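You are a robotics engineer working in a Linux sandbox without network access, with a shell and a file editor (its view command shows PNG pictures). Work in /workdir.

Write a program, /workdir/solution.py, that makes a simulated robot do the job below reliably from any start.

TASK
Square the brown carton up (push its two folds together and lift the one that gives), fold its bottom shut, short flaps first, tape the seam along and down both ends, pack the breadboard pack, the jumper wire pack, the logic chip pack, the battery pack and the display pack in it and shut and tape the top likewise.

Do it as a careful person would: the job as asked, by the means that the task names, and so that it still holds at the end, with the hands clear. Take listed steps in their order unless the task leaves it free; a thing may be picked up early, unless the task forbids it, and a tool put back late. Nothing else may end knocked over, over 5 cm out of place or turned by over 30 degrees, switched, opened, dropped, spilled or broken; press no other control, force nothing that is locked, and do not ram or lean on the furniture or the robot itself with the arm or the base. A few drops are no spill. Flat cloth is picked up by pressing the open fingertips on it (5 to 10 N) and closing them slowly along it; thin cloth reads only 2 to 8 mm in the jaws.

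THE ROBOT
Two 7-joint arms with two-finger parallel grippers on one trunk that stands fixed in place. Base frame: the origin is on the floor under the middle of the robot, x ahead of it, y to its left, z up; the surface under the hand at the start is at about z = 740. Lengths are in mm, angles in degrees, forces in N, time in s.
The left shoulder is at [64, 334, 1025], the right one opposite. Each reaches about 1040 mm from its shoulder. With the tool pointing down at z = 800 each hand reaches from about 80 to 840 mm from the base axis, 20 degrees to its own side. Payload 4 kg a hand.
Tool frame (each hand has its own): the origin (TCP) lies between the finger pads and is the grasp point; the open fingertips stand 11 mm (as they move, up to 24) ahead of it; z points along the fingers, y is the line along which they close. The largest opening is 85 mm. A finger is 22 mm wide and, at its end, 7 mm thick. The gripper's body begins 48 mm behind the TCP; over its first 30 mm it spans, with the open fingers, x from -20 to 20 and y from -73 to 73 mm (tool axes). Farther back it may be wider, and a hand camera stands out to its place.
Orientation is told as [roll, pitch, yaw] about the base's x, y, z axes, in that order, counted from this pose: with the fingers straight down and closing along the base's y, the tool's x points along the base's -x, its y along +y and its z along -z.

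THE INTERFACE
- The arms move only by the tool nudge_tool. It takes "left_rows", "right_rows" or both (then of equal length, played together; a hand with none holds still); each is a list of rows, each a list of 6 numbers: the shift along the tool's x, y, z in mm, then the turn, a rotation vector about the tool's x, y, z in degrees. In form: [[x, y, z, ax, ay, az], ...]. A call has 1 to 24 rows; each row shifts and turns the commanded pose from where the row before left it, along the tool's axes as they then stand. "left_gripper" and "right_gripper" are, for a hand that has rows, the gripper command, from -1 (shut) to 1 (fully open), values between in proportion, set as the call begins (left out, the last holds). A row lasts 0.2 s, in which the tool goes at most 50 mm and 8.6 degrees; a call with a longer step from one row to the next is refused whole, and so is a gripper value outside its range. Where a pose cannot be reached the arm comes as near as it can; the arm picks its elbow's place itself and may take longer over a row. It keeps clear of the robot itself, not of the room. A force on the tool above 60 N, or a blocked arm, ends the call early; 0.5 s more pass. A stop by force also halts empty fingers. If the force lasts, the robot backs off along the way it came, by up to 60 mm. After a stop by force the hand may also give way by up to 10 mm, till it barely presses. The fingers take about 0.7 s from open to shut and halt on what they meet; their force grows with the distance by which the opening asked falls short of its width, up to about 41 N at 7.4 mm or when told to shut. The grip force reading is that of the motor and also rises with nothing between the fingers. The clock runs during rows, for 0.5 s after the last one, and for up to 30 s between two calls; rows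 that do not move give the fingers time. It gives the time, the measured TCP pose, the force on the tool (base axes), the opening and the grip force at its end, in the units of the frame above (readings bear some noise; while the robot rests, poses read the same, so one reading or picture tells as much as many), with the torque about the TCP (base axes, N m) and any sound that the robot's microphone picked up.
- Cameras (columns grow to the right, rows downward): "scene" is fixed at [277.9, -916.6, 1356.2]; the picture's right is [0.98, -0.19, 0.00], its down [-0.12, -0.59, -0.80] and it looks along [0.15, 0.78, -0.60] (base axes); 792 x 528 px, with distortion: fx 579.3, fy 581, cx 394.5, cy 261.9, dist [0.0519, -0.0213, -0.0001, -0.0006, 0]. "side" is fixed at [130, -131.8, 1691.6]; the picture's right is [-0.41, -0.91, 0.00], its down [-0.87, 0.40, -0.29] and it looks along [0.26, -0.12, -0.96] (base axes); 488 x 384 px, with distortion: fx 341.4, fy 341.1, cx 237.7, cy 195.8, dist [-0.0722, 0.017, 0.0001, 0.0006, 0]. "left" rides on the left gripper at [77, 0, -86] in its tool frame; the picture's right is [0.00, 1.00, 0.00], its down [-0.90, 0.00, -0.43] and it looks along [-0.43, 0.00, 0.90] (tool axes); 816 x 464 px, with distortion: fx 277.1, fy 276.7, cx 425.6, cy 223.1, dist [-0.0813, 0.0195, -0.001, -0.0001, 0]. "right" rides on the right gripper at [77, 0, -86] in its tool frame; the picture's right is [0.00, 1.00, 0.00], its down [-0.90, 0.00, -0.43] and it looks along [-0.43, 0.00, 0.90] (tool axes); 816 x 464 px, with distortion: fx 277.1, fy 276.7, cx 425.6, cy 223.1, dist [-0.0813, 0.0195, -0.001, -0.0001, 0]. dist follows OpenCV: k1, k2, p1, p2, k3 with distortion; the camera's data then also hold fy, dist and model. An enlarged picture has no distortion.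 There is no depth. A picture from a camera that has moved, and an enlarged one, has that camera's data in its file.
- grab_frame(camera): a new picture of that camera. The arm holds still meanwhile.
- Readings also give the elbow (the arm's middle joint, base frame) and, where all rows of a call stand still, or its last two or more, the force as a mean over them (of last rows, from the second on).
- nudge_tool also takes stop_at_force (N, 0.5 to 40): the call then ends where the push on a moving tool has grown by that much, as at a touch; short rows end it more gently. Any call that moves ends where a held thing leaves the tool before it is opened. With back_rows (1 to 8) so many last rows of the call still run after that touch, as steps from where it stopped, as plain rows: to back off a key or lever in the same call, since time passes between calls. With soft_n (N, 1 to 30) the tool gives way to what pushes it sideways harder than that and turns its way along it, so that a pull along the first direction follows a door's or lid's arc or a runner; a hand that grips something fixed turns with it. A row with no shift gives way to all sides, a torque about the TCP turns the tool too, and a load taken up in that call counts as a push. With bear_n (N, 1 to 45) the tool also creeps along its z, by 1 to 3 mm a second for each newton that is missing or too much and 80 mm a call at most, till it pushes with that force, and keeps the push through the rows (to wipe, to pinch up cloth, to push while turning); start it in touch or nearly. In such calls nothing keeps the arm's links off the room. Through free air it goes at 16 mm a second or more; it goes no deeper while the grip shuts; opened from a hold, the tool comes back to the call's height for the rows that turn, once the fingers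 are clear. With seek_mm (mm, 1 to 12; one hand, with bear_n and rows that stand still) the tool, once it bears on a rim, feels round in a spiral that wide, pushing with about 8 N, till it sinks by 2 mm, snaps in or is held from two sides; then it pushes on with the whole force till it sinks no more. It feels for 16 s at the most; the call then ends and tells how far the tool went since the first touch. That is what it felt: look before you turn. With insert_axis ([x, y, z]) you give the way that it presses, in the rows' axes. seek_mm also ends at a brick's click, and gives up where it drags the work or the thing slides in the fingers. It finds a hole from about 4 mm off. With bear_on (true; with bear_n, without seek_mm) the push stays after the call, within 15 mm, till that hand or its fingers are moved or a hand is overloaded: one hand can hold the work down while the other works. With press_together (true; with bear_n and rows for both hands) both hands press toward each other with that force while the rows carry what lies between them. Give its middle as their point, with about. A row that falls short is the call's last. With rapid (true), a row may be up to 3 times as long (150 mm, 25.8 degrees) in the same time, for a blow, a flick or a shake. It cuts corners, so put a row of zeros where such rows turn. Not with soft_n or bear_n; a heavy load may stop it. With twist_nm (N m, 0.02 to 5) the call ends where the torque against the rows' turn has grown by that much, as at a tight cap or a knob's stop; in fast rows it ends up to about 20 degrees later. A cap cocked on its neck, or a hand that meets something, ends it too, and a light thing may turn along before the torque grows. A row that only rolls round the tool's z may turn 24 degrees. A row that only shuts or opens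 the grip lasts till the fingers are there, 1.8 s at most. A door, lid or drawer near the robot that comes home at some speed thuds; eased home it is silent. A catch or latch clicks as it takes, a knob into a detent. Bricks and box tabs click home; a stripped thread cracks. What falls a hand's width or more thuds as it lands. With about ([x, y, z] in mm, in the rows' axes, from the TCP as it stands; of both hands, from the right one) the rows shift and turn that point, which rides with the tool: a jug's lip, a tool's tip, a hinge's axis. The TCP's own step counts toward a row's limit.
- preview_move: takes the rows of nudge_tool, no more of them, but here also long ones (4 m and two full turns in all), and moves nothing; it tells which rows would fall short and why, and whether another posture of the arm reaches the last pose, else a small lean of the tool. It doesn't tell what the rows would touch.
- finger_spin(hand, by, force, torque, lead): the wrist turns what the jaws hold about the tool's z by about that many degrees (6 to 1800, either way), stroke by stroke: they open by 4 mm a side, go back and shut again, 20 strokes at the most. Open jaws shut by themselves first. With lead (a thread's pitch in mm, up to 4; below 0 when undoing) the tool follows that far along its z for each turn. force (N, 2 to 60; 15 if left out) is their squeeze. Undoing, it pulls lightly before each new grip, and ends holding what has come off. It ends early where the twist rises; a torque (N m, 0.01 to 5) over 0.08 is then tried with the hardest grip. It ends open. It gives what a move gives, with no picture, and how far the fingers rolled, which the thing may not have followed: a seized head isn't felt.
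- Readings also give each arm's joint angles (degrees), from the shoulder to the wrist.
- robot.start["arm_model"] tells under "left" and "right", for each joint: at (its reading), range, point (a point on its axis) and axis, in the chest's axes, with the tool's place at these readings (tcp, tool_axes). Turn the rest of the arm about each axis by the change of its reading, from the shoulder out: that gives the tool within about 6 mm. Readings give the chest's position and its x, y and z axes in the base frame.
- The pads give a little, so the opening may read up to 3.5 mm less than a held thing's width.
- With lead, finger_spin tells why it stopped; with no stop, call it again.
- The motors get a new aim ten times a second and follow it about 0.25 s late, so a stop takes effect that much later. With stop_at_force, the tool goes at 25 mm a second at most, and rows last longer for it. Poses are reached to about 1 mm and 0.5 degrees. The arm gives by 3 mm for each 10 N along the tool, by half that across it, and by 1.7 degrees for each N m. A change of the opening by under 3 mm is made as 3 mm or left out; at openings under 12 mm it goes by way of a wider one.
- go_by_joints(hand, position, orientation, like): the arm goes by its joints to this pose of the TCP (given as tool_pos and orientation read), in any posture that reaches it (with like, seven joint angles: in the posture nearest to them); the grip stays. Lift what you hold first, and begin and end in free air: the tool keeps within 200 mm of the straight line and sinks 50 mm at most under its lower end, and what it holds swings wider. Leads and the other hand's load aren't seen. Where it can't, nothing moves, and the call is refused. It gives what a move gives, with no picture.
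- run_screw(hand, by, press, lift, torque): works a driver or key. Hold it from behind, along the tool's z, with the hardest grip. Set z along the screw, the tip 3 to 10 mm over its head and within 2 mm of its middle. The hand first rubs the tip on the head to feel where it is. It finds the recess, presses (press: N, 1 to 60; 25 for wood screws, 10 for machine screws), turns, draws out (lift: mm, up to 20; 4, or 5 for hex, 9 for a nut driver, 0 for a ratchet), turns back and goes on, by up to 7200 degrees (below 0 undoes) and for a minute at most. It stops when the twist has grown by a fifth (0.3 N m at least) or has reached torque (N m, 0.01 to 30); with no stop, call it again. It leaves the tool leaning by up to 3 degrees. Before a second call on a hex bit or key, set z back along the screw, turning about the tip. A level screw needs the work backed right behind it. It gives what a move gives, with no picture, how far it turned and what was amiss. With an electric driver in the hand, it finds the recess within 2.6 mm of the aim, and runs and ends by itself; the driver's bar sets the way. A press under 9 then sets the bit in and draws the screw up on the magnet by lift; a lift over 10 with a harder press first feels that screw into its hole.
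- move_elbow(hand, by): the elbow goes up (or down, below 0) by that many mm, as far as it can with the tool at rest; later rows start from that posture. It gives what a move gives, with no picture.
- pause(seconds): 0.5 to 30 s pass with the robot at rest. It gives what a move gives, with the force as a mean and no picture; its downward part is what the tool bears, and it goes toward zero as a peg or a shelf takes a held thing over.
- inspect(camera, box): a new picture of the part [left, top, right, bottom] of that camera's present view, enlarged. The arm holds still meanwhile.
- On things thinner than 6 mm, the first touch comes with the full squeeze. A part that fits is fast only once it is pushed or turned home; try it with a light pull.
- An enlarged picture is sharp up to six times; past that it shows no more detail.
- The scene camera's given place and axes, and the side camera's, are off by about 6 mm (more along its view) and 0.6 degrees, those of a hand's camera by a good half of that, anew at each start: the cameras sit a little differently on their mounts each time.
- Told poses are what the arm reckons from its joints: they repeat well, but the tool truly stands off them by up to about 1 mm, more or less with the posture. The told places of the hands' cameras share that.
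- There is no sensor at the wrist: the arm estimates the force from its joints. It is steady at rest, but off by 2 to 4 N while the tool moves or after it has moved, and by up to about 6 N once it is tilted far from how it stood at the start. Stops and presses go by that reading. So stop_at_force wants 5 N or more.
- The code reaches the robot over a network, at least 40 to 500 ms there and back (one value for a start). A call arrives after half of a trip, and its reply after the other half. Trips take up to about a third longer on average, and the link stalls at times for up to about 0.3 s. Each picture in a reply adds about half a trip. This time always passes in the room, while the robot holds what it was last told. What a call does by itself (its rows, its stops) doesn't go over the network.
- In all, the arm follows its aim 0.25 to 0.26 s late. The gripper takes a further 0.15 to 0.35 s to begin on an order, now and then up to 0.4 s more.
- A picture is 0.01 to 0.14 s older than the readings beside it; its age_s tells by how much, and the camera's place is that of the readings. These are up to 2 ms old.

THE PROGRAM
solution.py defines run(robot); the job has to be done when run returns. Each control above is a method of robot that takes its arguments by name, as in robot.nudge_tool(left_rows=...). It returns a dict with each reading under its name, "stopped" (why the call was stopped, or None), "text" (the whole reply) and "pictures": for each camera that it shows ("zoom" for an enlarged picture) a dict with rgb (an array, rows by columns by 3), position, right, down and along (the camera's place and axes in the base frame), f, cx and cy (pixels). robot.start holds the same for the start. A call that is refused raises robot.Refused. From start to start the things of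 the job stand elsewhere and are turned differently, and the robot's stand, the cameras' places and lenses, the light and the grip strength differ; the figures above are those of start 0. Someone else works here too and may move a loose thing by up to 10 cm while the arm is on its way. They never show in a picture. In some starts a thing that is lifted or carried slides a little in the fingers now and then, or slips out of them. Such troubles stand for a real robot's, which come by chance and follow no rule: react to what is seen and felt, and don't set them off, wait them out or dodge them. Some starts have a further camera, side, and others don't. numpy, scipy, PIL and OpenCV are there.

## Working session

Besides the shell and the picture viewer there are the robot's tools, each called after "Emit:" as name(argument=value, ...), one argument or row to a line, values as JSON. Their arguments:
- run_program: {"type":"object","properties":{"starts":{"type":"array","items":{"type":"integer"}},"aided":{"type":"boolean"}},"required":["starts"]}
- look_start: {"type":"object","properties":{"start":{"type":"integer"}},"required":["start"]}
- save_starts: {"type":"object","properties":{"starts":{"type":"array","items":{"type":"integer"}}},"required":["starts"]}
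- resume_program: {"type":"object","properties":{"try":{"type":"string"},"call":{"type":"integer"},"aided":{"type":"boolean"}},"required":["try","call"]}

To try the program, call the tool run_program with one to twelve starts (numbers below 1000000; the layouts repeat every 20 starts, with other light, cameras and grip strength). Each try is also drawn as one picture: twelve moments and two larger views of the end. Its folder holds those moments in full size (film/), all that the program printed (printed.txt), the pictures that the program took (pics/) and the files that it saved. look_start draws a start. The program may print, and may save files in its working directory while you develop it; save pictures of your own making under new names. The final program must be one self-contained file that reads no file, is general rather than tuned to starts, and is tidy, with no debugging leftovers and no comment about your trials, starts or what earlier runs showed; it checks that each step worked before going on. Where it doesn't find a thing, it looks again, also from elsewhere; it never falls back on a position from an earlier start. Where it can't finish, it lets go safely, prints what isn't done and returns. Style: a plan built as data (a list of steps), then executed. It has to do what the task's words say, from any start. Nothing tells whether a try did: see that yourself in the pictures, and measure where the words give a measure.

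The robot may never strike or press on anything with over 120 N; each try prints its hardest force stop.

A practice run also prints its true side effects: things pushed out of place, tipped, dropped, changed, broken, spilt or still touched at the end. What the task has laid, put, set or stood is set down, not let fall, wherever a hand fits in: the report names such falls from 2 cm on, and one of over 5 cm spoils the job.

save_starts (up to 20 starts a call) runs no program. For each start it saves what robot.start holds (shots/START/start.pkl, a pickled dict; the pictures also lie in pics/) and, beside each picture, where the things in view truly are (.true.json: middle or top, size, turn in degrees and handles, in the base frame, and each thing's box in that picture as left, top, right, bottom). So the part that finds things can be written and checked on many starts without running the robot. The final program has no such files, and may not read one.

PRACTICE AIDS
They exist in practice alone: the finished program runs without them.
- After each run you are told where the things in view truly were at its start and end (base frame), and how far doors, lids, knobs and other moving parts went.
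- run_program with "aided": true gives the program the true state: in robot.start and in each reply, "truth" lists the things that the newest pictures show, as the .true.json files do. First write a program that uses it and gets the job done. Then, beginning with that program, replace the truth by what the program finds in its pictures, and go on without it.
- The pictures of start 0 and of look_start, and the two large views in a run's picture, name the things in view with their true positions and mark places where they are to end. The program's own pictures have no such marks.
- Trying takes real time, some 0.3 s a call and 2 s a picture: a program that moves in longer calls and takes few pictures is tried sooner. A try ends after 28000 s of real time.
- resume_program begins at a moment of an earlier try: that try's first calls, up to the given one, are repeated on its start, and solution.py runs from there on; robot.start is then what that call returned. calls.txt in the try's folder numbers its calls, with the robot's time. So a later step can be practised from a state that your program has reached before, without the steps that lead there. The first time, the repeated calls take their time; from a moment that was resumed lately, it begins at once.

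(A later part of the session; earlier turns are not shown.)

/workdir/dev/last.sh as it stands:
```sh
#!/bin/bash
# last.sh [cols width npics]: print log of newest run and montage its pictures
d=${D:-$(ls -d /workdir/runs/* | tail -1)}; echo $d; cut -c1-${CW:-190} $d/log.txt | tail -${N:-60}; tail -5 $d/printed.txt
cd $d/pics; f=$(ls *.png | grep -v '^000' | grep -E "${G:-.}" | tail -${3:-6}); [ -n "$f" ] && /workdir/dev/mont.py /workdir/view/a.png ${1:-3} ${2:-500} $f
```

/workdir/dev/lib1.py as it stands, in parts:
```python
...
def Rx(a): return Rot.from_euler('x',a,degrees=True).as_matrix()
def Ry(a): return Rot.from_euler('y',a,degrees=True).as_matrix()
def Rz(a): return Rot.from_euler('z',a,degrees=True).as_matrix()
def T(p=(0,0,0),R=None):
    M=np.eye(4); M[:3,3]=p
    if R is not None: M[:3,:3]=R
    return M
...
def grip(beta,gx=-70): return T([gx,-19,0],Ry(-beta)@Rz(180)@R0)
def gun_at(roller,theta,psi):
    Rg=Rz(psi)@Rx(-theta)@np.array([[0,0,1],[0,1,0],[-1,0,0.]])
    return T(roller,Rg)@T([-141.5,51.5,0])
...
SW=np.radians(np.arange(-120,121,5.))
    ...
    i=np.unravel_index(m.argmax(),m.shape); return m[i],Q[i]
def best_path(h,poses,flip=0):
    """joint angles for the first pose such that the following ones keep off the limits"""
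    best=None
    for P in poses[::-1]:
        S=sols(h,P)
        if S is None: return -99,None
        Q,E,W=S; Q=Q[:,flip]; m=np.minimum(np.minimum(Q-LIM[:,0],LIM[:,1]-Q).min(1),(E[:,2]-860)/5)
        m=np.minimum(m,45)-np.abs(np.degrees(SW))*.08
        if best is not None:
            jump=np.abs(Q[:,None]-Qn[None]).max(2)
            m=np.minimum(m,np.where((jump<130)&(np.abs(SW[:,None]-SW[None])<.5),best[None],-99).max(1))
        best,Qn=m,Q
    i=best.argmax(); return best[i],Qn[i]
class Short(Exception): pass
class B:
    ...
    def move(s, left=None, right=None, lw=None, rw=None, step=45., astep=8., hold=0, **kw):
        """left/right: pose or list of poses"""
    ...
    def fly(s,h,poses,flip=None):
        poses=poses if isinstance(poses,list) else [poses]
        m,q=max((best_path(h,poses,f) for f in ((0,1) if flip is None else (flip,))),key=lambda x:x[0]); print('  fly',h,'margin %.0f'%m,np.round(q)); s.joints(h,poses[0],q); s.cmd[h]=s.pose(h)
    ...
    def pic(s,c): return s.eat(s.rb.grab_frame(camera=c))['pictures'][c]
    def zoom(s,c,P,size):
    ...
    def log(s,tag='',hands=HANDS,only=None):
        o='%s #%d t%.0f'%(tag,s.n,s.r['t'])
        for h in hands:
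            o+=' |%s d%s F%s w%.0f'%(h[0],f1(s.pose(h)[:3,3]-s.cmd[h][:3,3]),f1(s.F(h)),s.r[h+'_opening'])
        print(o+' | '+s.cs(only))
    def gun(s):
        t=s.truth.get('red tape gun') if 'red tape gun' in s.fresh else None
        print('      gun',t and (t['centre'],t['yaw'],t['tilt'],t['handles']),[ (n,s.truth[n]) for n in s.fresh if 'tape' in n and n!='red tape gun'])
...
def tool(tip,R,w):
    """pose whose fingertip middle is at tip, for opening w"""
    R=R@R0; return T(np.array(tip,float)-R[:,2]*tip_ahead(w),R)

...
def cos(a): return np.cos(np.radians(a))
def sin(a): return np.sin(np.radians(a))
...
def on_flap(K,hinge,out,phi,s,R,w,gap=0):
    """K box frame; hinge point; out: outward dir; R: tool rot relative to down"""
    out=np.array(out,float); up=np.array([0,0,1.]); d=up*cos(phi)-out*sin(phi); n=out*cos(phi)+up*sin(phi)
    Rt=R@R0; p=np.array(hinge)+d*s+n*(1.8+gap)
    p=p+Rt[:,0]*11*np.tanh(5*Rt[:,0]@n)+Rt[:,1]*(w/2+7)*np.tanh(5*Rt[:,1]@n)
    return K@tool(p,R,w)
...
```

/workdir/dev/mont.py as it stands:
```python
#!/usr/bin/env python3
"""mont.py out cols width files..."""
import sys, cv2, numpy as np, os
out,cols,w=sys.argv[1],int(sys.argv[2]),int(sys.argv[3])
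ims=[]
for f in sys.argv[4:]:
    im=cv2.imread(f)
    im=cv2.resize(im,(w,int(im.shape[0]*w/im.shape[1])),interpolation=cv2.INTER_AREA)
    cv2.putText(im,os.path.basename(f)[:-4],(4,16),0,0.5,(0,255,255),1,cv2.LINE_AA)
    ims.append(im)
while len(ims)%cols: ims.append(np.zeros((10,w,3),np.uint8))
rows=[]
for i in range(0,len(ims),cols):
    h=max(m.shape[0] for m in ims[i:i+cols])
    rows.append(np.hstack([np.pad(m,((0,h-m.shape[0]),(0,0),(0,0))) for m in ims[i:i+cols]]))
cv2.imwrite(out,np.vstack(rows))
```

Emit:
resume_program(
  try="019_start17",
  call=94,
  aided=true,
)

```text
start 17: the program ran to its end; ended at 312 s after 25 calls; force stops 0; side effects: parcel back bottom is still touched; parcel front bottom is still touched; picture: runs/020_start17/film.png
truly, at the start (base frame, mm): brown carton middle [382.0, -163.0, 742.0], turned -77.0 degrees; breadboard pack middle [479.0, 35.0, 753.0], turned 83.0 degrees; brown carton inside top [344.0, -172.0, 818.0], turned -77.0 degrees; jumper wire pack middle [499.0, 118.0, 758.0], turned 83.0 degrees; logic chip pack middle [365.0, 47.0, 756.0], turned 83.0 degrees; battery pack middle [397.0, 128.0, 757.0], turned 83.0 degrees; display pack middle [306.0, 138.0, 755.0], turned 83.0 degrees; brown carton back wall middle [417.0, -309.0, 751.0], turned to 178.0 degrees (shut 90.0, open 0.0); brown carton back top flap middle [498.0, -289.0, 751.0], turned to 0.0 degrees (shut 90.0, open 0.0); brown carton back bottom flap middle [335.0, -328.0, 751.0], turned to 0.0 degrees (shut 90.0, open 0.0); red tape gun middle [405.0, -512.0, 769.0], turned 7.0 degrees; brown carton front top flap middle [464.0, -144.0, 742.0], turned to 0.0 degrees (shut 90.0, open 0.0); black goods tray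 middle [405.0, 84.0, 746.0], turned 83.0 degrees; brown carton left wall middle [375.0, -134.0, 748.0], turned to 2.0 degrees (shut 90.0, open 0.0); brown carton left top flap middle [453.0, -115.0, 748.0], turned to 0.0 degrees (shut 90.0, open 0.0); brown carton front bottom flap middle [301.0, -182.0, 742.0], turned to 0.0 degrees (shut 90.0, open 0.0)
truly, at the end (base frame, mm): brown carton middle [345.0, -243.0, 861.0], turned -82.0 degrees; breadboard pack middle [484.0, 16.0, 753.0], turned 83.0 degrees; brown carton inside top [421.0, -232.0, 901.0], turned -82.0 degrees; jumper wire pack middle [504.0, 99.0, 758.0], turned 83.0 degrees; logic chip pack middle [374.0, 10.0, 756.0], turned 83.0 degrees; battery pack middle [402.0, 109.0, 757.0], turned 83.0 degrees; display pack middle [312.0, 120.0, 755.0], turned 83.0 degrees; brown carton left bottom flap middle [411.0, -164.0, 902.0], turned to 91.6 degrees (shut 90.0, open 0.0); brown carton back bottom flap middle [463.0, -226.0, 925.0], turned to 62.4 degrees (shut 90.0, open 0.0); brown carton left wall middle [406.0, -126.0, 861.0], turned to 89.9 degrees (shut 90.0, open 0.0); brown carton front bottom flap middle [381.0, -238.0, 915.0], turned to 77.3 degrees (shut 90.0, open 0.0); brown carton back wall middle [497.0, -222.0, 861.0], turned to 90.1 degrees (shut 90.0, open 0.0); brown carton right bottom flap middle [430.0, -300.0, 901.0], turned to 92.9 degrees (shut 90.0, open 0.0); brown carton left top flap middle [406.0, -126.0, 781.0], turned to -0.0 degrees (shut 90.0, open 0.0); brown carton back top flap middle [498.0, -222.0, 778.0], turned to -1.4 degrees (shut 90.0, open 0.0); brown carton right wall middle [435.0, -338.0, 861.0], turned to 89.9 degrees (shut 90.0, open 0.0)
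truly, parts that move: brown carton back wall turns from 90 (shut) to 0 (open) degrees: 178 at the start, 87.6 to 178 on the way, 90.1 at the end; brown carton back top flap turns from 90 (shut) to 0 (open) degrees: 0 at the start, -1.4 to 1.7 on the way, -1.4 at the end; brown carton back bottom flap turns from 90 (shut) to 0 (open) degrees: 0 at the start, 0 to 72.7 on the way, 62.4 at the end; brown carton front top flap turns from 90 (shut) to 0 (open) degrees: 0 at the start, 0 to 1.1 on the way, 1.1 at the end; brown carton left wall turns from 90 (shut) to 0 (open) degrees: 2 at the start, 2 to 92.4 on the way, 89.9 at the end; brown carton left top flap turns from 90 (shut) to 0 (open) degrees: 0 at the start, 0 to 0 on the way, -0 at the end; brown carton front bottom flap turns from 90 (shut) to 0 (open) degrees: 0 at the start, 0 to 77.3 on the way, 77.3 at the end; brown carton left bottom flap turns from 90 (shut) to 0 (open) degrees: 77.1 at the start, 77.1 to 156.4 on the way, 91.6 at the end
```

```bash
cd /workdir && G='zoom|left' dev/last.sh 2 700 4
```

```text
/workdir/runs/020_start17
  fly left margin 43 [ 29.  25. -43.  92.  13.  35. 109.]
  fly right margin 33 [-35.  41. -51.  71.  -5.  81.  -9.]
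at #5 t271 |l d(-0.7,0.2,-0.1) F(1.2,0.0,-0.1) w10 |r d(-1.2,-0.1,-0.2) F(0.4,0.7,0.6) w10 | C(364,-229,861) y-88 t90 lbf=92 lw=89 rbf=93
bent0 #8 t274 |l d(0.0,0.5,0.3) F(-1.5,0.3,-1.3) w10 |r d(-0.5,-0.1,-0.1) F(1.8,0.7,-1.0) w10 | C(364,-229,861) y-88 t90 lbf=92 lw=89 rbf=93
bent20 #9 t275 |l d(-5.8,-0.5,-1.3) F(-9.0,0.4,-1.1) w10 |r d(2.6,-0.3,0.3) F(8.5,0.7,-0.8) w10 | C(364,-236,862) y-87 t89 bbf=15 fbf=15 lbf=92 lw=92 rbf=93
bent40 #10 t276 |l d(-6.1,-1.0,0.3) F(-8.3,-1.0,-0.2) w9 |r d(3.6,-0.2,1.0) F(9.3,1.1,-0.9) w9 | C(360,-239,861) y-85 t90 bbf=29 fbf=37 lbf=92 lw=92 rbf=93
bent60 #11 t277 |l d(-3.3,-0.6,1.8) F(-4.9,0.2,2.3) w9 |r d(2.9,-1.2,3.1) F(6.3,-2.0,3.5) w9 | C(361,-239,861) y-85 t90 bbf=49 btf=2 fbf=56 lbf=92 lw=92 rbf=93
bent80 #12 t278 |l d(-0.7,-0.4,2.9) F(-3.2,0.5,2.8) w10 |r d(1.1,-0.4,2.7) F(3.0,0.0,2.8) w9 | C(359,-239,861) y-85 t90 bbf=73 fbf=75 lbf=92 lw=92 rbf=93
   rest #15 t286 | C(359,-239,861) y-85 t90 bbf=41 fbf=43 lbf=92 lw=92 rbf=93
  fly left margin 45 [  41.   28.    0.   80.  -27.   54. -120.]
hold80 #19 t306 |l d(-0.1,-0.5,1.7) F(2.4,0.6,2.3) w50 | C(351,-241,861) y-83 t90 bbf=42 fbf=56 lbf=92 lw=90 rbf=93
hold65 #20 t307 |l d(1.2,-0.2,4.1) F(1.2,-0.9,5.8) w50 | C(347,-242,861) y-82 t90 bbf=46 fbf=67 lbf=92 lw=90 rbf=93
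hold55 #21 t308 |l d(2.3,-0.2,6.3) F(2.6,-0.5,8.9) w50 | C(345,-242,861) y-82 t90 bbf=54 fbf=73 lbf=92 lw=90 rbf=93
hold50 #22 t309 |l d(2.4,-0.3,8.2) F(2.6,0.5,11.6) w50 | C(345,-243,861) y-82 t90 bbf=58 fbf=76 lbf=92 lw=90 rbf=93
hold47 #23 t310 |l d(2.6,-0.8,9.5) F(3.3,0.9,12.3) w50 | C(345,-243,861) y-82 t90 bbf=62 fbf=77 lbf=92 lw=90 rbf=93
```

View /workdir/view/a.png

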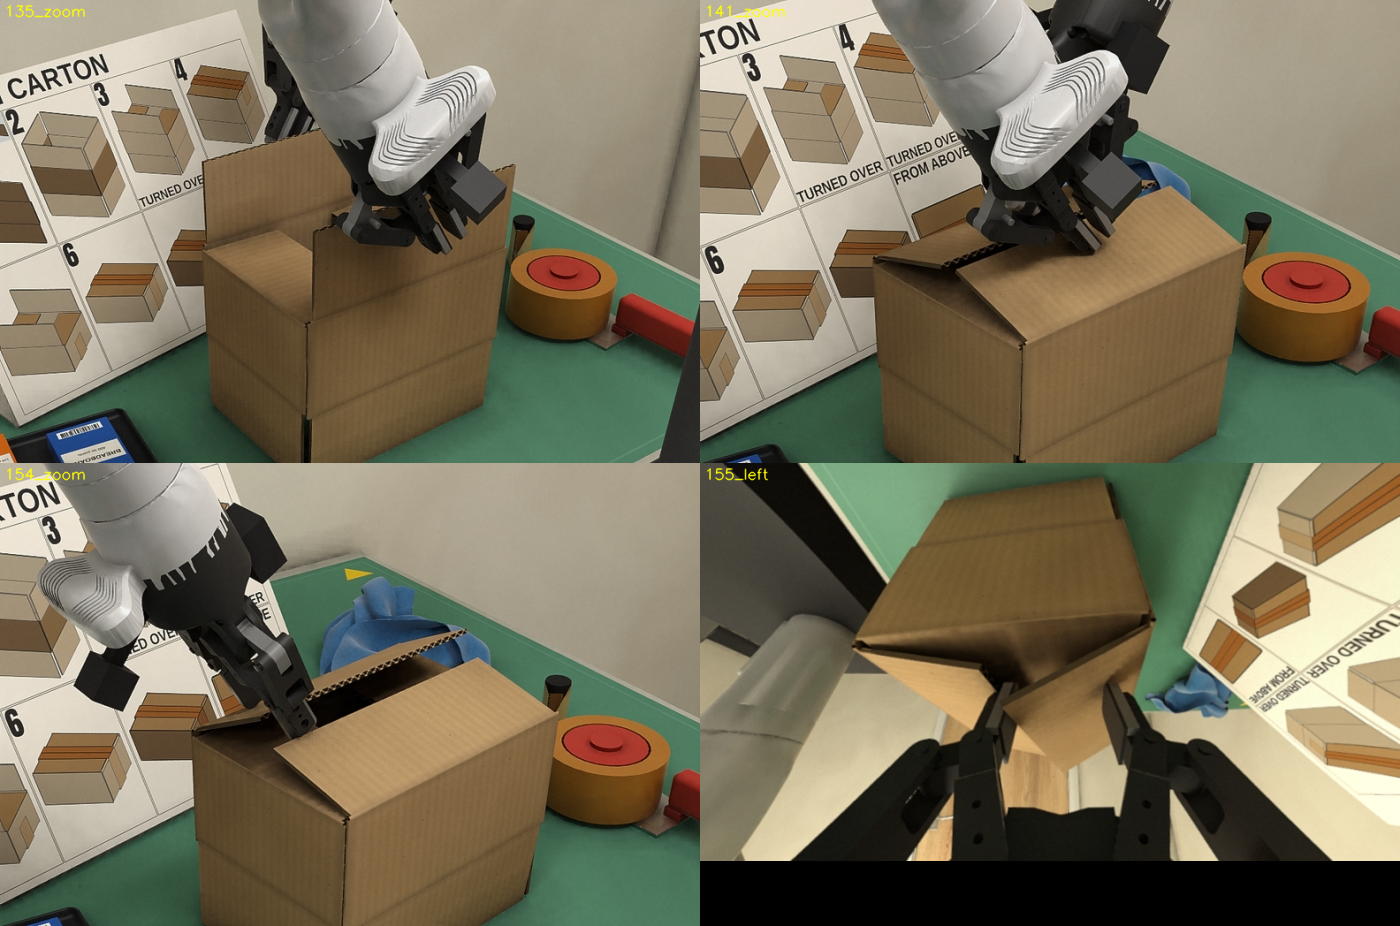

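```bash
cd /workdir
ls dev; cat runs/005_start7/solution.py | sed -n '/^def main/,$p'; cat runs/005_start7/log.txt | cut -c1-200 | head -30
```

```text
dry.py
e1.py
e10.py
e11.py
e12.py
e13.py
e14.py
e2.py
e3.py
e4.py
e5.py
e6.py
e7.py
e8.py
e9.py
ik3.py
kin.py
kin2.py
last.sh
lib0.py
lib1.py
mont.py
vt.py
above      t8 |r p[ 364.8 -615.   849.1] d[-0.9 -0.6  0.1] F[-0.3 -0.8 -2.3] w50.4
at         t10 |r p[ 365.6 -614.3  769. ] d[-0.1  0.1  0. ] F[-0.1  1.5 -2.2] w50.4
      gun {'name': 'red tape gun', 'centre': [435.0, -593.0, 769.0], 'size': [307.0, 125.0, 58.0], 'yaw': 2.0, 'tilt': 0, 'foot_top_z': [740.0, 798.0], 'handles': [[342.0, -613.0, 769.0]]} []
grip       t13 |r p[ 365.8 -614.   769.3] d[0.1 0.4 0.3] F[-0.5  1.4 -1.2] w22.0
      gun {'name': 'red tape gun', 'centre': [435.0, -594.0, 769.0], 'size': [307.0, 125.0, 58.0], 'yaw': 2.0, 'tilt': 0, 'foot_top_z': [740.0, 798.0], 'handles': [[343.0, -615.0, 769.0]]} []
lift       t15 |r p[ 365.8 -614.3  798.3] d[ 0.1  0.1 -0.7] F[ 0.6 -0.4 -6. ] w22.0
      gun {'name': 'red tape gun', 'centre': [437.0, -595.0, 792.0], 'size': [307.0, 125.0, 58.0], 'yaw': 2.0, 'tilt': 6, 'foot_top_z': [747.0, 838.0], 'handles': [[344.0, -615.0, 802.0]]} []
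[-0.1, 0.6, 0.05] 33.7
lift       t18 |r p[ 365.  -614.3  968.6] d[-0.7  0.1 -0.4] F[-0.2 -1.1 -6. ] w22.0
      gun {'name': 'red tape gun', 'centre': [436.0, -595.0, 963.0], 'size': [307.0, 125.0, 58.0], 'yaw': 2.0, 'tilt': 6, 'foot_top_z': [917.0, 1008.0], 'handles': [[344.0, -615.0, 973.0]]} []
down       t26 |l p[ 380.9 -221.8  858.4] d[ 0.6 -0.5 -0.2] F[-0.7  0.8  2.1] w60.5 |r p[ 522.3 -477.6 1071.7] d[ 0.3 -0.5  0.2] F[ 0.7 -0.6 -3.9] w22.0
      gun {'name': 'red tape gun', 'centre': [541.0, -478.0, 1000.0], 'size': [307.0, 125.0, 58.0], 'yaw': 69.0, 'tilt': 96, 'foot_top_z': [844.0, 1155.0], 'handles': [[521.0, -482.0, 1092.0]]} []
hold       t28 |l p[ 380.7 -222.2  769.5] d[ 0.4 -0.9  5.9] F[-0.4  2.9  8.4] w60.8 |r p[ 522.2 -477.6 1071.8] d[ 0.2 -0.5  0.3] F[ 0.5 -0.9 -3.8] w22.0
      gun {'name': 'red tape gun', 'centre': [541.0, -478.0, 1000.0], 'size': [307.0, 125.0, 58.0], 'yaw': 69.0, 'tilt': 96, 'foot_top_z': [844.0, 1156.0], 'handles': [[521.0, -482.0, 1093.0]]} []
pre        t31 |l p[ 380.7 -222.2  769.5] d[ 0.4 -0.9  5.9] F[-0.4  2.9  8.4] w60.8 |r p[ 522.2 -477.2  987.3] d[ 0.2 -0.1  0.8] F[ 1.3 -1.7 -4.6] w22.0
  TXT stopped in row 5 (right hand): the force on the tool changed by as much as was asked; the commanded pose now lies on the row's line, as far along as the tool got
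  STOP stopped in row 5 (right hand): the force on the tool changed by as much as was asked; the commanded pose now lies on the row's line, as far along as the tool got
touch      t33 |l p[ 380.5 -222.2  770. ] d[ 0.2 -0.9  6.4] F[-0.3  1.8  0.8] w60.5 |r p[ 522.5 -477.5  978.8] d[0. 0. 0.] F[ 1.  -1.8 -2.9] w22.0
      gun {'name': 'red tape gun', 'centre': [541.0, -478.0, 907.0], 'size': [307.0, 125.0, 58.0], 'yaw': 70.0, 'tilt': 96, 'foot_top_z': [751.0, 1062.0], 'handles': [[521.0, -482.0, 999.0]]} []
draw       t35 |l p[ 380.6 -222.2  770.1] d[ 0.3 -0.9  6.5] F[-0.6  1.4  0.9] w60.5 |r p[ 498.5 -469.   978.7] d[-0.5 -0.1 -0.1] F[ 1.  -1.7 -0.3] w22.0
      gun {'name': 'red tape gun', 'centre': [517.0, -470.0, 907.0], 'size': [307.0, 125.0, 58.0], 'yaw': 69.0, 'tilt': 96, 'foot_top_z': [751.0, 1063.0], 'handles': [[497.0, -473.0, 1000.0]]} []
       C[386.0, -276.0, 742.0] yaw-84.0 tilt0 bbf=0 btf=0 bw=178 fbf=0 ftf=0 lbf=0 ltf=0 lw=2
draw       t37 |l p[ 380.6 -222.1  770. ] d[ 0.3 -0.8  6.4] F[-0.5  1.4  1.1] w60.5 |r p[ 475.1 -460.2  979.1] d[-0.4  0.2  0.3] F[ 1.1 -2.9 -1.1] w22.0
      gun {'name': 'red tape gun', 'centre': [494.0, -461.0, 907.0], 'size': [307.0, 125.0, 58.0], 'yaw': 69.0, 'tilt': 96, 'foot_top_z': [751.0, 1063.0], 'handles': [[474.0, -464.0, 1000.0]]} []
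       C[386.0, -276.0, 742.0] yaw-84.0 tilt0 bbf=0 btf=0 bw=178 fbf=0 ftf=0 lbf=0 ltf=0 lw=2
draw       t39 |l p[ 380.7 -222.1  770. ] d[ 0.4 -0.8  6.4] F[-0.4  1.2  1. ] w60.5 |r p[ 451.9 -451.5  979. ] d[-0.1  0.3  0.2] F[ 0.6 -3.1 -2.1] w22.0
      gun {'name': 'red tape gun', 'centre': [470.0, -452.0, 907.0], 'size': [307.0, 125.0, 58.0], 'yaw': 72.0, 'tilt': 96, 'foot_top_z': [751.0, 1063.0], 'handles': [[451.0, -456.0, 1000.0]]} []
       C[386.0, -276.0, 742.0] yaw-84.0 tilt0 bbf=0 btf=0 bw=178 fbf=0 ftf=0 lbf=0 ltf=0 lw=2
draw       t40 |l p[ 380.6 -222.1  770. ] d[ 0.3 -0.8  6.4] F[-0.4  1.4  0.8] w60.5 |r p[ 428.2 -443.3  978.8] d[-0.3 -0.   0. ] F[ 1.  -2.8 -0.8] w22.0
      gun {'name': 'red tape gun', 'centre': [447.0, -444.0, 907.0], 'size': [307.0, 125.0, 58.0], 'yaw': 71.0, 'tilt': 96, 'foot_top_z': [751.0, 1063.0], 'handles': [[427.0, -447.0, 1000.0]]} []
```

```bash
cd /workdir && cat dev/e4.py | head -30; cat > dev/e15.py <<'E'
def main(b):
    b.pic('scene'); K=T([441.3,-228.5,861],Rz(1)); only=('lbf','rbf','lw','fbf','bbf','ftf','btf'); mid=K[:3,3]+[0,0,60]
    b.move(left=T([0,30,130])@b.cmd['left'],right=T([0,-30,130])@b.cmd['right'],lw=60,rw=85)
    def A(dz,dx=0): return K@tool([61+dx,0,42+dz],Ry(-12)@Rz(180),85)
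    def N(phi,gap=0,s=58): return on_flap(K,[-76.5,-20,46],[-1,0,0],phi,s,Ry(-33),60,gap)
    def Fa(phi,gap=0,s=60): return on_flap(K,[76.5,-20,46],[1,0,0],phi,s,Ry(10)@Rz(180),60,gap)
    wh=50
    def H(phi,gap=0,u=72):
        R=Rx(-30)@Rz(-90); s=48
        return K@tool([-76.5+s*sin(phi)+wh/2+3.5,u,47.8+s*cos(phi)+5.5+gap],R,wh)
    b.fly('left',[T([0,0,100])@N(0,25),N(0),N(90),H(50,30),H(90)]); b.move(left=N(0,10))
    b.fly('right',[A(130,-10),A(0),Fa(0,20),Fa(90)])
    b.move(right=[A(45,-3),A(30)]); b.move(right=A(0),step=12); b.log('bridge',only=only)
    b.move(left=[N(a) for a in (0,10,20)],step=8); b.log('n20',only=only); b.zoom('scene',mid,500)
    b.move(left=[N(a) for a in (35,50,65,80)],step=10); b.log('n80',only=only); b.zoom('scene',mid,500)
    b.move(right=[A(60,-3),A(110,0)],rw=60); b.move(left=N(90,-6),step=8); b.log('n90',only=only)
    b.move(right=[T([0,0,45])@Fa(0,18),Fa(0,18),Fa(0,3)])
    b.move(right=[Fa(a) for a in (0,10,20)],step=8); b.log('f20',only=only)
    b.move(right=[Fa(a) for a in (35,50,65,80)]+[Fa(90,-6)],step=10); b.log('f90',only=only); b.zoom('scene',mid,500)
    b.move(left=[N(a) for a in (75,60,45)]+[N(45,25),H(50,45)],step=25,lw=wh); b.log('re',only=only)
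    b.move(left=[H(50,5),H(60),H(75),H(90,-8)],step=12); b.log('hold',only=only)
    b.move(right=[Fa(90,10),Fa(90,150)],step=30); b.log('held',only=only)
    b.zoom('scene',mid,500); b.pic('left'); b.pic('right')
    t=b.truth['red tape gun']; G=T(t['centre'],Rz(t['yaw']))
    g=grip(35)
    b.move(rw=50); b.fly('right',[T([0,0,250])@G@g,G@g,T([0,0,250])@G@g,gun_at(K[:3,3]+[0,-120,0],10,180)@grip(41,-71.5),gun_at(K[:3,3]+[0,100,60],10,180)@grip(41,-71.5),gun_at(K[:3,3]+[0,120,0],-55,180)@grip(41,-71.5)])
    b.move(right=G@g@T([0,0,-70])); b.move(right=G@g,step=20); b.move(rw=0,hold=5); b.log('grip',['right'])
    b.move(right=[T([0,0,30])@G@g,T([0,0,250])@G@g],step=30); b.pic('scene'); b.gun(); b.log('lifted')
E
cat dev/lib1.py dev/e15.py > solution.py; ./py dev/dry.py 17 | tail -8
```

```text
def square(b):
    t=b.truth['brown carton']; C=T([t['centre'][0],t['centre'][1],740],Rz(t['yaw']+90)); mid=(C@[0,-50,60,1])[:3]
    w=44
    RL=Rx(-40)@Rz(-90); RR=Rx(10)@Rz(90)
    b.move(left=C@tool([0,120,200],RL,w),right=C@tool([0,-280,200],RR,w),lw=w,rw=w); b.log('above')
    b.move(left=C@tool([0,120,8],RL,w),right=C@tool([0,-280,3],RR,w),step=30); b.log('down'); b.carton()
    b.move(left=C@tool([0,108,8],RL,w),right=C@tool([0,-268,3],RR,w),step=5,hold=2); b.log('near'); b.carton()
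    F0=b.F('right')
    for u in range(-266,-240,2):
        b.move(right=C@tool([0,u,3],RR,w),step=5); b.log('push%d'%u); b.carton()
        if (b.F('right')-F0)@C[:3,1]<-7: break
    b.zoom('scene',mid,600)
    r=-105-u
    for a in (4,8,15,22,30,45,60,75,90):
        c,s_=np.cos(np.radians(a)),np.sin(np.radians(a))
        b.move(right=C@tool([0,-105-150*c-(r-150),3+150*s_-min(a,20)*.5],RR,w),step=8); b.log('arc%d'%a); b.carton()
        if a in (30,90): b.zoom('scene',mid,600)
    for d in (10,20,40,60,90):
        b.move(right=C@tool([0,-105-(r-150)-d,4+150-10-d*.2],RR,w),step=8); b.log('back%d'%d); b.carton()
    b.zoom('scene',mid,600); b.carton()
    b.pause(5); b.carton()
def gun(b):
    t=b.truth['red tape gun']; G=T(t['centre'],Rz(t['yaw'])); g=grip(35)
    b.move(right=[T([400,-560,1000],Rz(90)@R0),T([380,-580,1000],Rz(176)@R0),T([0,0,80])@G@g],rw=50); b.log('above',['right'])
    b.move(right=G@g,step=20); b.log('at',['right']); b.gun()
    b.move(rw=0,hold=5); b.log('grip',['right']); b.gun()
    b.pic('right')
    b.move(right=T([0,0,30])@G@g,step=10,hold=3); b.log('lift',['right']); b.gun(); print(b.r['right_moment'],b.r['right_gripper_force'])
    b.move(right=T([0,0,200])@G@g,step=30,hold=3); b.log('lift',['right']); b.gun()
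    b.pic('right')
  call 26 right margin 1 [-117.   67.  -77.  144.  104.   32.  -28.]
  call 27 right margin 2 [-111.   72.  -72.  143.  116.   35.  -38.]
  call 28 right margin 2 [-112.   64.  -74.  143.  109.   28.  -36.]
t 60.628093020987244 calls 30
  fly left margin 31 [  78.   41.   -7.   50. -143.  -86.  -86.]
  fly right margin 31 [ 71.  36.  92.  96. -41.  76.  27.]
  fly right margin -2 [-134.   46. -115.  125.   33.   47.   13.]
```

```bash
cd /workdir && sed -i 's/g=grip(35)/g=grip(30,-45)/; s/grip(41,-71.5)/grip(34,-46)/g; s/,gun_at(K\[:3,3\]+\[0,120,0\],-55,180)@grip(34,-46)//' dev/e15.py && cat dev/lib1.py dev/e15.py > solution.py; ./py dev/dry.py 17 | tail -8
```

```text
  call 26 right margin 4 [-98.  39. -51. 141. -47.  -3. 113.]
  call 27 right margin 5 [-96.  56. -58. 140. -55. -22. 122.]
  call 28 right margin 5 [-97.  48. -59. 140. -65. -15. 128.]
t 60.44920081564474 calls 30
  fly left margin 31 [  78.   41.   -7.   50. -143.  -86.  -86.]
  fly right margin 31 [ 71.  36.  92.  96. -41.  76.  27.]
  fly right margin -2 [-138.   18.  -99.  121.   -7.   42.   53.]
```

Emit:
resume_program(
  try="016_start17",
  call=79,
  aided=true,
)

```text
start 17: the program crashed; ended at 214 s after 5 calls; force stops 0; side effects: none; picture: runs/021_start17/film.png
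truly, at the start (base frame, mm): brown carton middle [382.0, -163.0, 742.0], turned -77.0 degrees; breadboard pack middle [479.0, 35.0, 753.0], turned 83.0 degrees; brown carton inside top [344.0, -172.0, 818.0], turned -77.0 degrees; jumper wire pack middle [499.0, 118.0, 758.0], turned 83.0 degrees; logic chip pack middle [365.0, 47.0, 756.0], turned 83.0 degrees; battery pack middle [397.0, 128.0, 757.0], turned 83.0 degrees; display pack middle [306.0, 138.0, 755.0], turned 83.0 degrees; brown carton back wall middle [417.0, -309.0, 751.0], turned to 178.0 degrees (shut 90.0, open 0.0); brown carton back top flap middle [498.0, -289.0, 751.0], turned to 0.0 degrees (shut 90.0, open 0.0); brown carton back bottom flap middle [335.0, -328.0, 751.0], turned to 0.0 degrees (shut 90.0, open 0.0); red tape gun middle [405.0, -512.0, 769.0], turned 7.0 degrees; brown carton front top flap middle [464.0, -144.0, 742.0], turned to 0.0 degrees (shut 90.0, open 0.0); black goods tray middle [405.0, 84.0, 746.0], turned 83.0 degrees; brown carton left wall middle [375.0, -134.0, 748.0], turned to 2.0 degrees (shut 90.0, open 0.0); brown carton left top flap middle [453.0, -115.0, 748.0], turned to 0.0 degrees (shut 90.0, open 0.0); brown carton front bottom flap middle [301.0, -182.0, 742.0], turned to 0.0 degrees (shut 90.0, open 0.0)
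truly, at the end (base frame, mm): brown carton middle [364.0, -229.0, 861.0], turned -89.0 degrees; breadboard pack middle [484.0, 16.0, 753.0], turned 83.0 degrees; brown carton inside top [441.0, -228.0, 901.0], turned -89.0 degrees; jumper wire pack middle [504.0, 99.0, 758.0], turned 83.0 degrees; logic chip pack middle [374.0, 10.0, 756.0], turned 83.0 degrees; battery pack middle [402.0, 109.0, 757.0], turned 83.0 degrees; display pack middle [312.0, 120.0, 755.0], turned 83.0 degrees; brown carton front bottom flap middle [365.0, -229.0, 945.0], turned to 0.1 degrees (shut 90.0, open 0.0); brown carton right bottom flap middle [443.0, -299.0, 912.0], turned to 77.4 degrees (shut 90.0, open 0.0); brown carton left bottom flap middle [440.0, -159.0, 912.0], turned to 77.1 degrees (shut 90.0, open 0.0); brown carton right wall middle [443.0, -336.0, 861.0], turned to 88.7 degrees (shut 90.0, open 0.0); brown carton back bottom flap middle [518.0, -229.0, 945.0], turned to 0.0 degrees (shut 90.0, open 0.0); brown carton left wall middle [440.0, -122.0, 861.0], turned to 88.7 degrees (shut 90.0, open 0.0); brown carton front top flap middle [365.0, -229.0, 778.0], turned to 1.1 degrees (shut 90.0, open 0.0); brown carton back wall middle [518.0, -229.0, 861.0], turned to 91.3 degrees (shut 90.0, open 0.0); brown carton right top flap middle [443.0, -336.0, 782.0], turned to -0.0 degrees (shut 90.0, open 0.0)
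truly, parts that move: brown carton back wall turns from 90 (shut) to 0 (open) degrees: 178 at the start, 91.3 to 178 on the way, 91.3 at the end; brown carton back top flap turns from 90 (shut) to 0 (open) degrees: 0 at the start, 0 to 0 on the way, 0 at the end; brown carton back bottom flap turns from 90 (shut) to 0 (open) degrees: 0 at the start, 0 to 0 on the way, 0 at the end; brown carton front top flap turns from 90 (shut) to 0 (open) degrees: 0 at the start, 0 to 1.1 on the way, 1.1 at the end; brown carton left wall turns from 90 (shut) to 0 (open) degrees: 2 at the start, 2 to 88.7 on the way, 88.7 at the end; brown carton left top flap turns from 90 (shut) to 0 (open) degrees: 0 at the start, 0 to 0 on the way, -0 at the end; brown carton front bottom flap turns from 90 (shut) to 0 (open) degrees: 0 at the start, 0 to 0.1 on the way, 0.1 at the end; brown carton left bottom flap turns from 90 (shut) to 0 (open) degrees: 77.1 at the start, 77.1 to 77.1 on the way, 77.1 at the end
Traceback (most recent call last):
  File "solution.py", line 211, in run
    try: main(b)
         ~~~~^^^
  File "solution.py", line 224, in main
    b.fly('right',[A(130,-10),A(0),Fa(0,20),Fa(90)])
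    ~~~~~^^^^^^^^^^^^^^^^^^^^^^^^^^^^^^^^^^^^^^^^^^^
  File "solution.py", line 152, in fly
    m,q=max((best_path(h,poses,f) for f in ((0,1) if flip is None else (flip,))),key=lambda x:x[0]); print('  fly',h,'margin %.0f'%m,np.round(q)); s.joints(h,poses[0],q); s.cmd[h]=s.pose(h)
                                                                                                                                                   ~~~~~~~~^^^^^^^^^^^^^^
  File "solution.py", line 149, in joints
    s.eat(s.rb.go_by_joints(**a)); s.extra(); s.cmd[h]=s.pose(h)
          ~~~~~~~~~~~~~~~~~^^^^^
Refused: it found no way there; nothing moved
```

```bash
cd /workdir && G='zoom|left|right' dev/last.sh 3 600 6
```

```text
/workdir/runs/021_start17
  fly left margin 31 [  78.   41.   -7.   50. -143.  -86.  -86.]
  fly right margin 31 [ 71.  36.  92.  96. -41.  76.  27.]
           ~~~~~~~~~~~~^^
Refused: it found no way there; nothing moved
```

View /workdir/view/a.png

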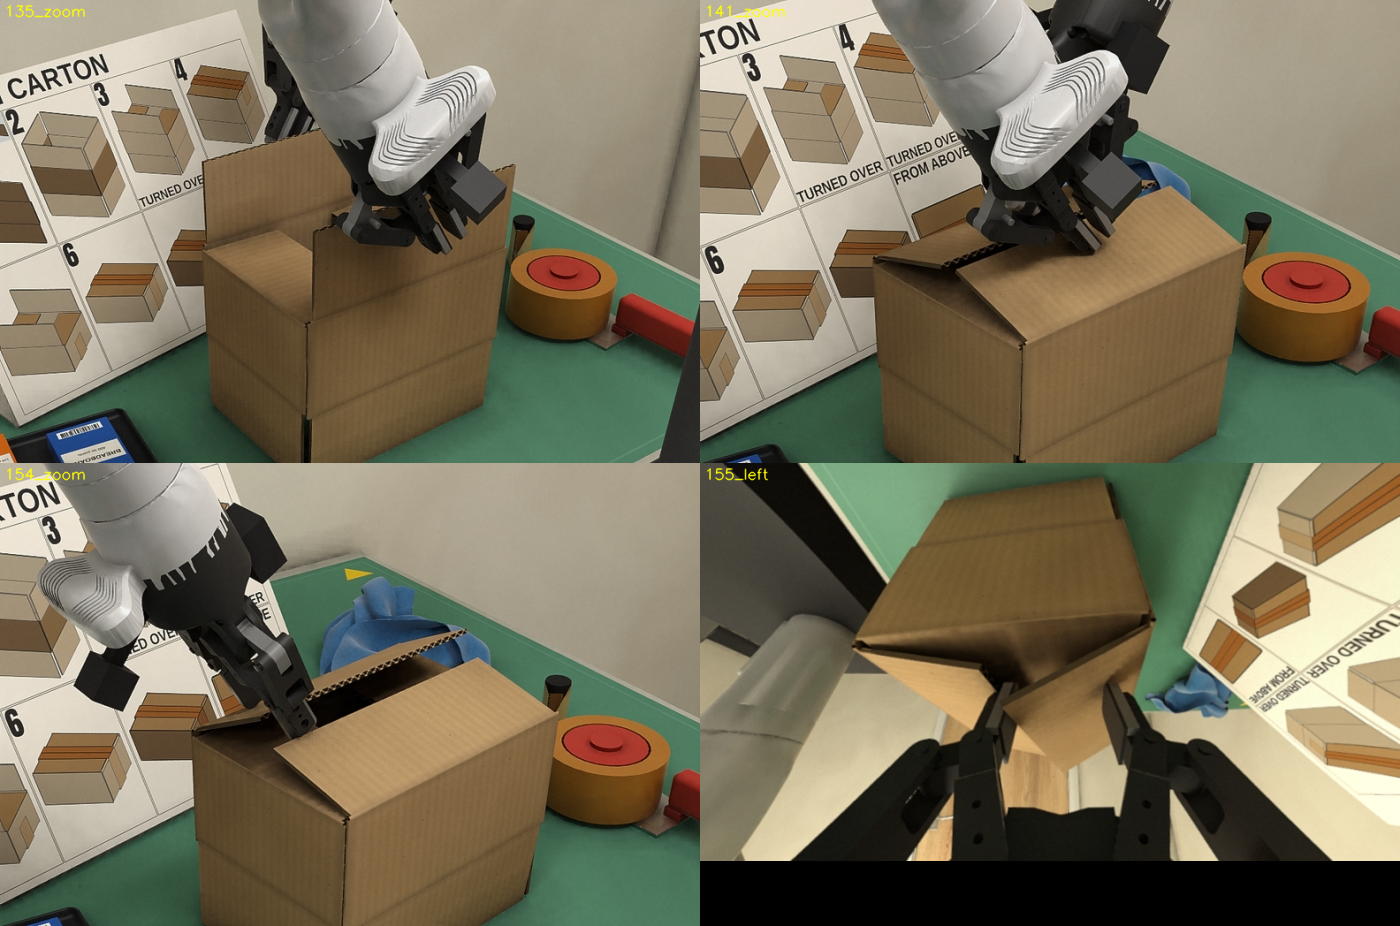

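```bash
cd /workdir && python3 - <<'E'
s=open('/workdir/dev/lib1.py').read()
s=s.replace("m=np.minimum(m,45)-np.abs(np.degrees(SW))*.08","m=np.minimum(m,25)-np.abs(np.degrees(SW))*.08-.5*np.maximum(0,np.degrees(SW)*(1 if h=='left' else -1)-10)")
s=s.replace("def best_path(h,poses,flip=0):","def best_path(h,poses,flip=0,q0=None):")
s=s.replace("    i=best.argmax(); return best[i],Qn[i]","    if q0 is not None: best=best-.02*np.abs(Qn-q0).max(1)\n    i=best.argmax(); return best[i],Qn[i]")
s=s.replace("best_path(h,poses,f) for","best_path(h,poses,f,np.array(s.r[h+'_joint angles'])) for")
open('/workdir/dev/lib1.py','w').write(s)
s=open('/workdir/dev/last.sh').read()
s=s.replace('d=${D','rm -f /workdir/view/a.png; d=${D'); open('/workdir/dev/last.sh','w').write(s)
E
cat dev/lib1.py dev/e15.py > solution.py; ./py dev/dry.py 17 | tail -4
```

```text
  fly left margin 17 [  84.   41.    7.   50. -152.  -83.  -82.]
  fly right margin 22 [ 15.  11.   0.  96.   3.  61. -16.]
  fly right margin -4 [-114.   58. -123.  121.   52.   68.  -13.]
```

Emit:
resume_program(
  try="016_start17",
  call=79,
  aided=true,
)

```text
start 17: the program crashed; ended at 251 s after 24 calls; force stops 0; side effects: parcel front bottom is still touched; picture: runs/022_start17/film.png
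truly, at the start (base frame, mm): brown carton middle [382.0, -163.0, 742.0], turned -77.0 degrees; breadboard pack middle [479.0, 35.0, 753.0], turned 83.0 degrees; brown carton inside top [344.0, -172.0, 818.0], turned -77.0 degrees; jumper wire pack middle [499.0, 118.0, 758.0], turned 83.0 degrees; logic chip pack middle [365.0, 47.0, 756.0], turned 83.0 degrees; battery pack middle [397.0, 128.0, 757.0], turned 83.0 degrees; display pack middle [306.0, 138.0, 755.0], turned 83.0 degrees; brown carton back wall middle [417.0, -309.0, 751.0], turned to 178.0 degrees (shut 90.0, open 0.0); brown carton back top flap middle [498.0, -289.0, 751.0], turned to 0.0 degrees (shut 90.0, open 0.0); brown carton back bottom flap middle [335.0, -328.0, 751.0], turned to 0.0 degrees (shut 90.0, open 0.0); red tape gun middle [405.0, -512.0, 769.0], turned 7.0 degrees; brown carton front top flap middle [464.0, -144.0, 742.0], turned to 0.0 degrees (shut 90.0, open 0.0); black goods tray middle [405.0, 84.0, 746.0], turned 83.0 degrees; brown carton left wall middle [375.0, -134.0, 748.0], turned to 2.0 degrees (shut 90.0, open 0.0); brown carton left top flap middle [453.0, -115.0, 748.0], turned to 0.0 degrees (shut 90.0, open 0.0); brown carton front bottom flap middle [301.0, -182.0, 742.0], turned to 0.0 degrees (shut 90.0, open 0.0)
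truly, at the end (base frame, mm): brown carton middle [433.0, -226.0, 861.0], turned -93.0 degrees; breadboard pack middle [484.0, 16.0, 753.0], turned 83.0 degrees; brown carton inside top [510.0, -230.0, 901.0], turned -93.0 degrees; jumper wire pack middle [504.0, 99.0, 758.0], turned 83.0 degrees; logic chip pack middle [374.0, 10.0, 756.0], turned 83.0 degrees; battery pack middle [402.0, 109.0, 757.0], turned 83.0 degrees; display pack middle [312.0, 120.0, 755.0], turned 83.0 degrees; brown carton left bottom flap middle [512.0, -163.0, 912.0], turned to 77.0 degrees (shut 90.0, open 0.0); brown carton front bottom flap middle [435.0, -226.0, 945.0], turned to 3.4 degrees (shut 90.0, open 0.0); brown carton left wall middle [515.0, -126.0, 861.0], turned to 88.1 degrees (shut 90.0, open 0.0); brown carton right bottom flap middle [507.0, -302.0, 912.0], turned to 77.3 degrees (shut 90.0, open 0.0); brown carton back bottom flap middle [586.0, -238.0, 945.0], turned to 0.0 degrees (shut 90.0, open 0.0); brown carton left top flap middle [516.0, -126.0, 781.0], turned to -0.0 degrees (shut 90.0, open 0.0); brown carton front top flap middle [435.0, -226.0, 778.0], turned to 2.2 degrees (shut 90.0, open 0.0); brown carton back wall middle [586.0, -239.0, 862.0], turned to 91.9 degrees (shut 90.0, open 0.0); brown carton right wall middle [505.0, -339.0, 861.0], turned to 88.1 degrees (shut 90.0, open 0.0)
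truly, parts that move: brown carton back wall turns from 90 (shut) to 0 (open) degrees: 178 at the start, 91.3 to 178 on the way, 91.9 at the end; brown carton back top flap turns from 90 (shut) to 0 (open) degrees: 0 at the start, 0 to 3.2 on the way, 2.3 at the end; brown carton back bottom flap turns from 90 (shut) to 0 (open) degrees: 0 at the start, 0 to 0 on the way, 0 at the end; brown carton front top flap turns from 90 (shut) to 0 (open) degrees: 0 at the start, -1 to 2.2 on the way, 2.2 at the end; brown carton left wall turns from 90 (shut) to 0 (open) degrees: 2 at the start, 2 to 88.7 on the way, 88.1 at the end; brown carton left top flap turns from 90 (shut) to 0 (open) degrees: 0 at the start, 0 to 0 on the way, -0 at the end; brown carton front bottom flap turns from 90 (shut) to 0 (open) degrees: 0 at the start, 0 to 4.9 on the way, 3.4 at the end; brown carton left bottom flap turns from 90 (shut) to 0 (open) degrees: 77.1 at the start, 77 to 93 on the way, 77 at the end
Traceback (most recent call last):
  File "solution.py", line 212, in run
    try: main(b)
         ~~~~^^^
  File "solution.py", line 237, in main
    t=b.truth['red tape gun']; G=T(t['centre'],Rz(t['yaw']))
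      ~~~~~~~^^^^^^^^^^^^^^^^
KeyError: 'red tape gun'
```

```bash
cd /workdir && G='zoom|left|right' dev/last.sh 3 520 6
```

```text
/workdir/runs/022_start17
  fly left margin 18 [  84.   41.    7.   50. -152.  -83.  -82.]
  fly right margin 24 [ 15.  11.   0.  96.   3.  61. -16.]
bridge #7 t222 |l d(-0.6,0.1,-0.9) F(-0.7,0.8,-0.1) w60 |r d(-0.4,0.2,0.9) F(3.1,1.0,1.5) w85 | C(364,-229,861) y-89 t90 lbf=93 lw=89 rbf=93
n20 #8 t224 |l d(-0.9,0.1,-0.4) F(-4.2,0.0,2.3) w60 |r d(-0.2,0.2,1.1) F(3.9,1.0,1.1) w85 | C(379,-229,862) y-88 t90 btf=3 fbf=5 lbf=93 lw=88 rbf=93
n80 #11 t228 |l d(-0.5,0.2,-1.9) F(-1.7,0.2,2.8) w60 |r d(-0.2,0.2,0.9) F(4.4,0.6,1.6) w85 | C(440,-227,861) y-89 t90 btf=2 fbf=2 lbf=93 lw=88 rbf=93
n90 #14 t232 |l d(0.2,0.0,-0.6) F(-0.9,0.4,1.4) w60 |r d(-0.6,0.6,0.2) F(2.3,0.1,-0.8) w60 | C(443,-226,861) y-89 t90 lbf=82 lw=88 rbf=77
f20 #16 t236 |l d(0.2,0.1,-0.5) F(-0.3,1.1,-0.4) w60 |r d(-0.6,-0.6,0.1) F(1.5,-0.1,0.6) w60 | C(444,-226,861) y-89 t90 lbf=82 lw=88 rbf=77
f90 #17 t239 |l d(-3.8,-0.6,-3.3) F(-4.0,1.1,-3.6) w60 |r d(1.3,-0.1,3.0) F(5.5,0.0,3.9) w60 | C(439,-227,861) y-89 t90 lbf=78 lw=88 rbf=89
re #19 t244 |l d(-0.2,0.1,-0.2) F(0.3,-0.4,-1.1) w50 |r d(-0.3,0.1,0.5) F(1.1,0.4,1.8) w60 | C(437,-225,861) y-92 t90 lbf=77 lw=88 rbf=92
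hold #20 t246 |l d(0.8,-0.5,13.7) F(-1.5,2.9,23.6) w50 |r d(-0.2,-0.0,0.8) F(1.9,-0.5,1.2) w60 | C(437,-226,861) y-92 t90 fbf=2 lbf=77 lw=88 rbf=91
held #21 t249 |l d(0.8,-0.8,13.3) F(-0.7,3.3,22.7) w50 |r d(0.1,0.4,-0.1) F(0.2,0.3,0.2) w60 | C(433,-226,861) y-93 t90 fbf=3 ftf=2 lbf=77 lw=88 rbf=77
         ~~~~^^^
  File "solution.py", line 237, in main
    t=b.truth['red tape gun']; G=T(t['centre'],Rz(t['yaw']))
      ~~~~~~~^^^^^^^^^^^^^^^^
KeyError: 'red tape gun'
```

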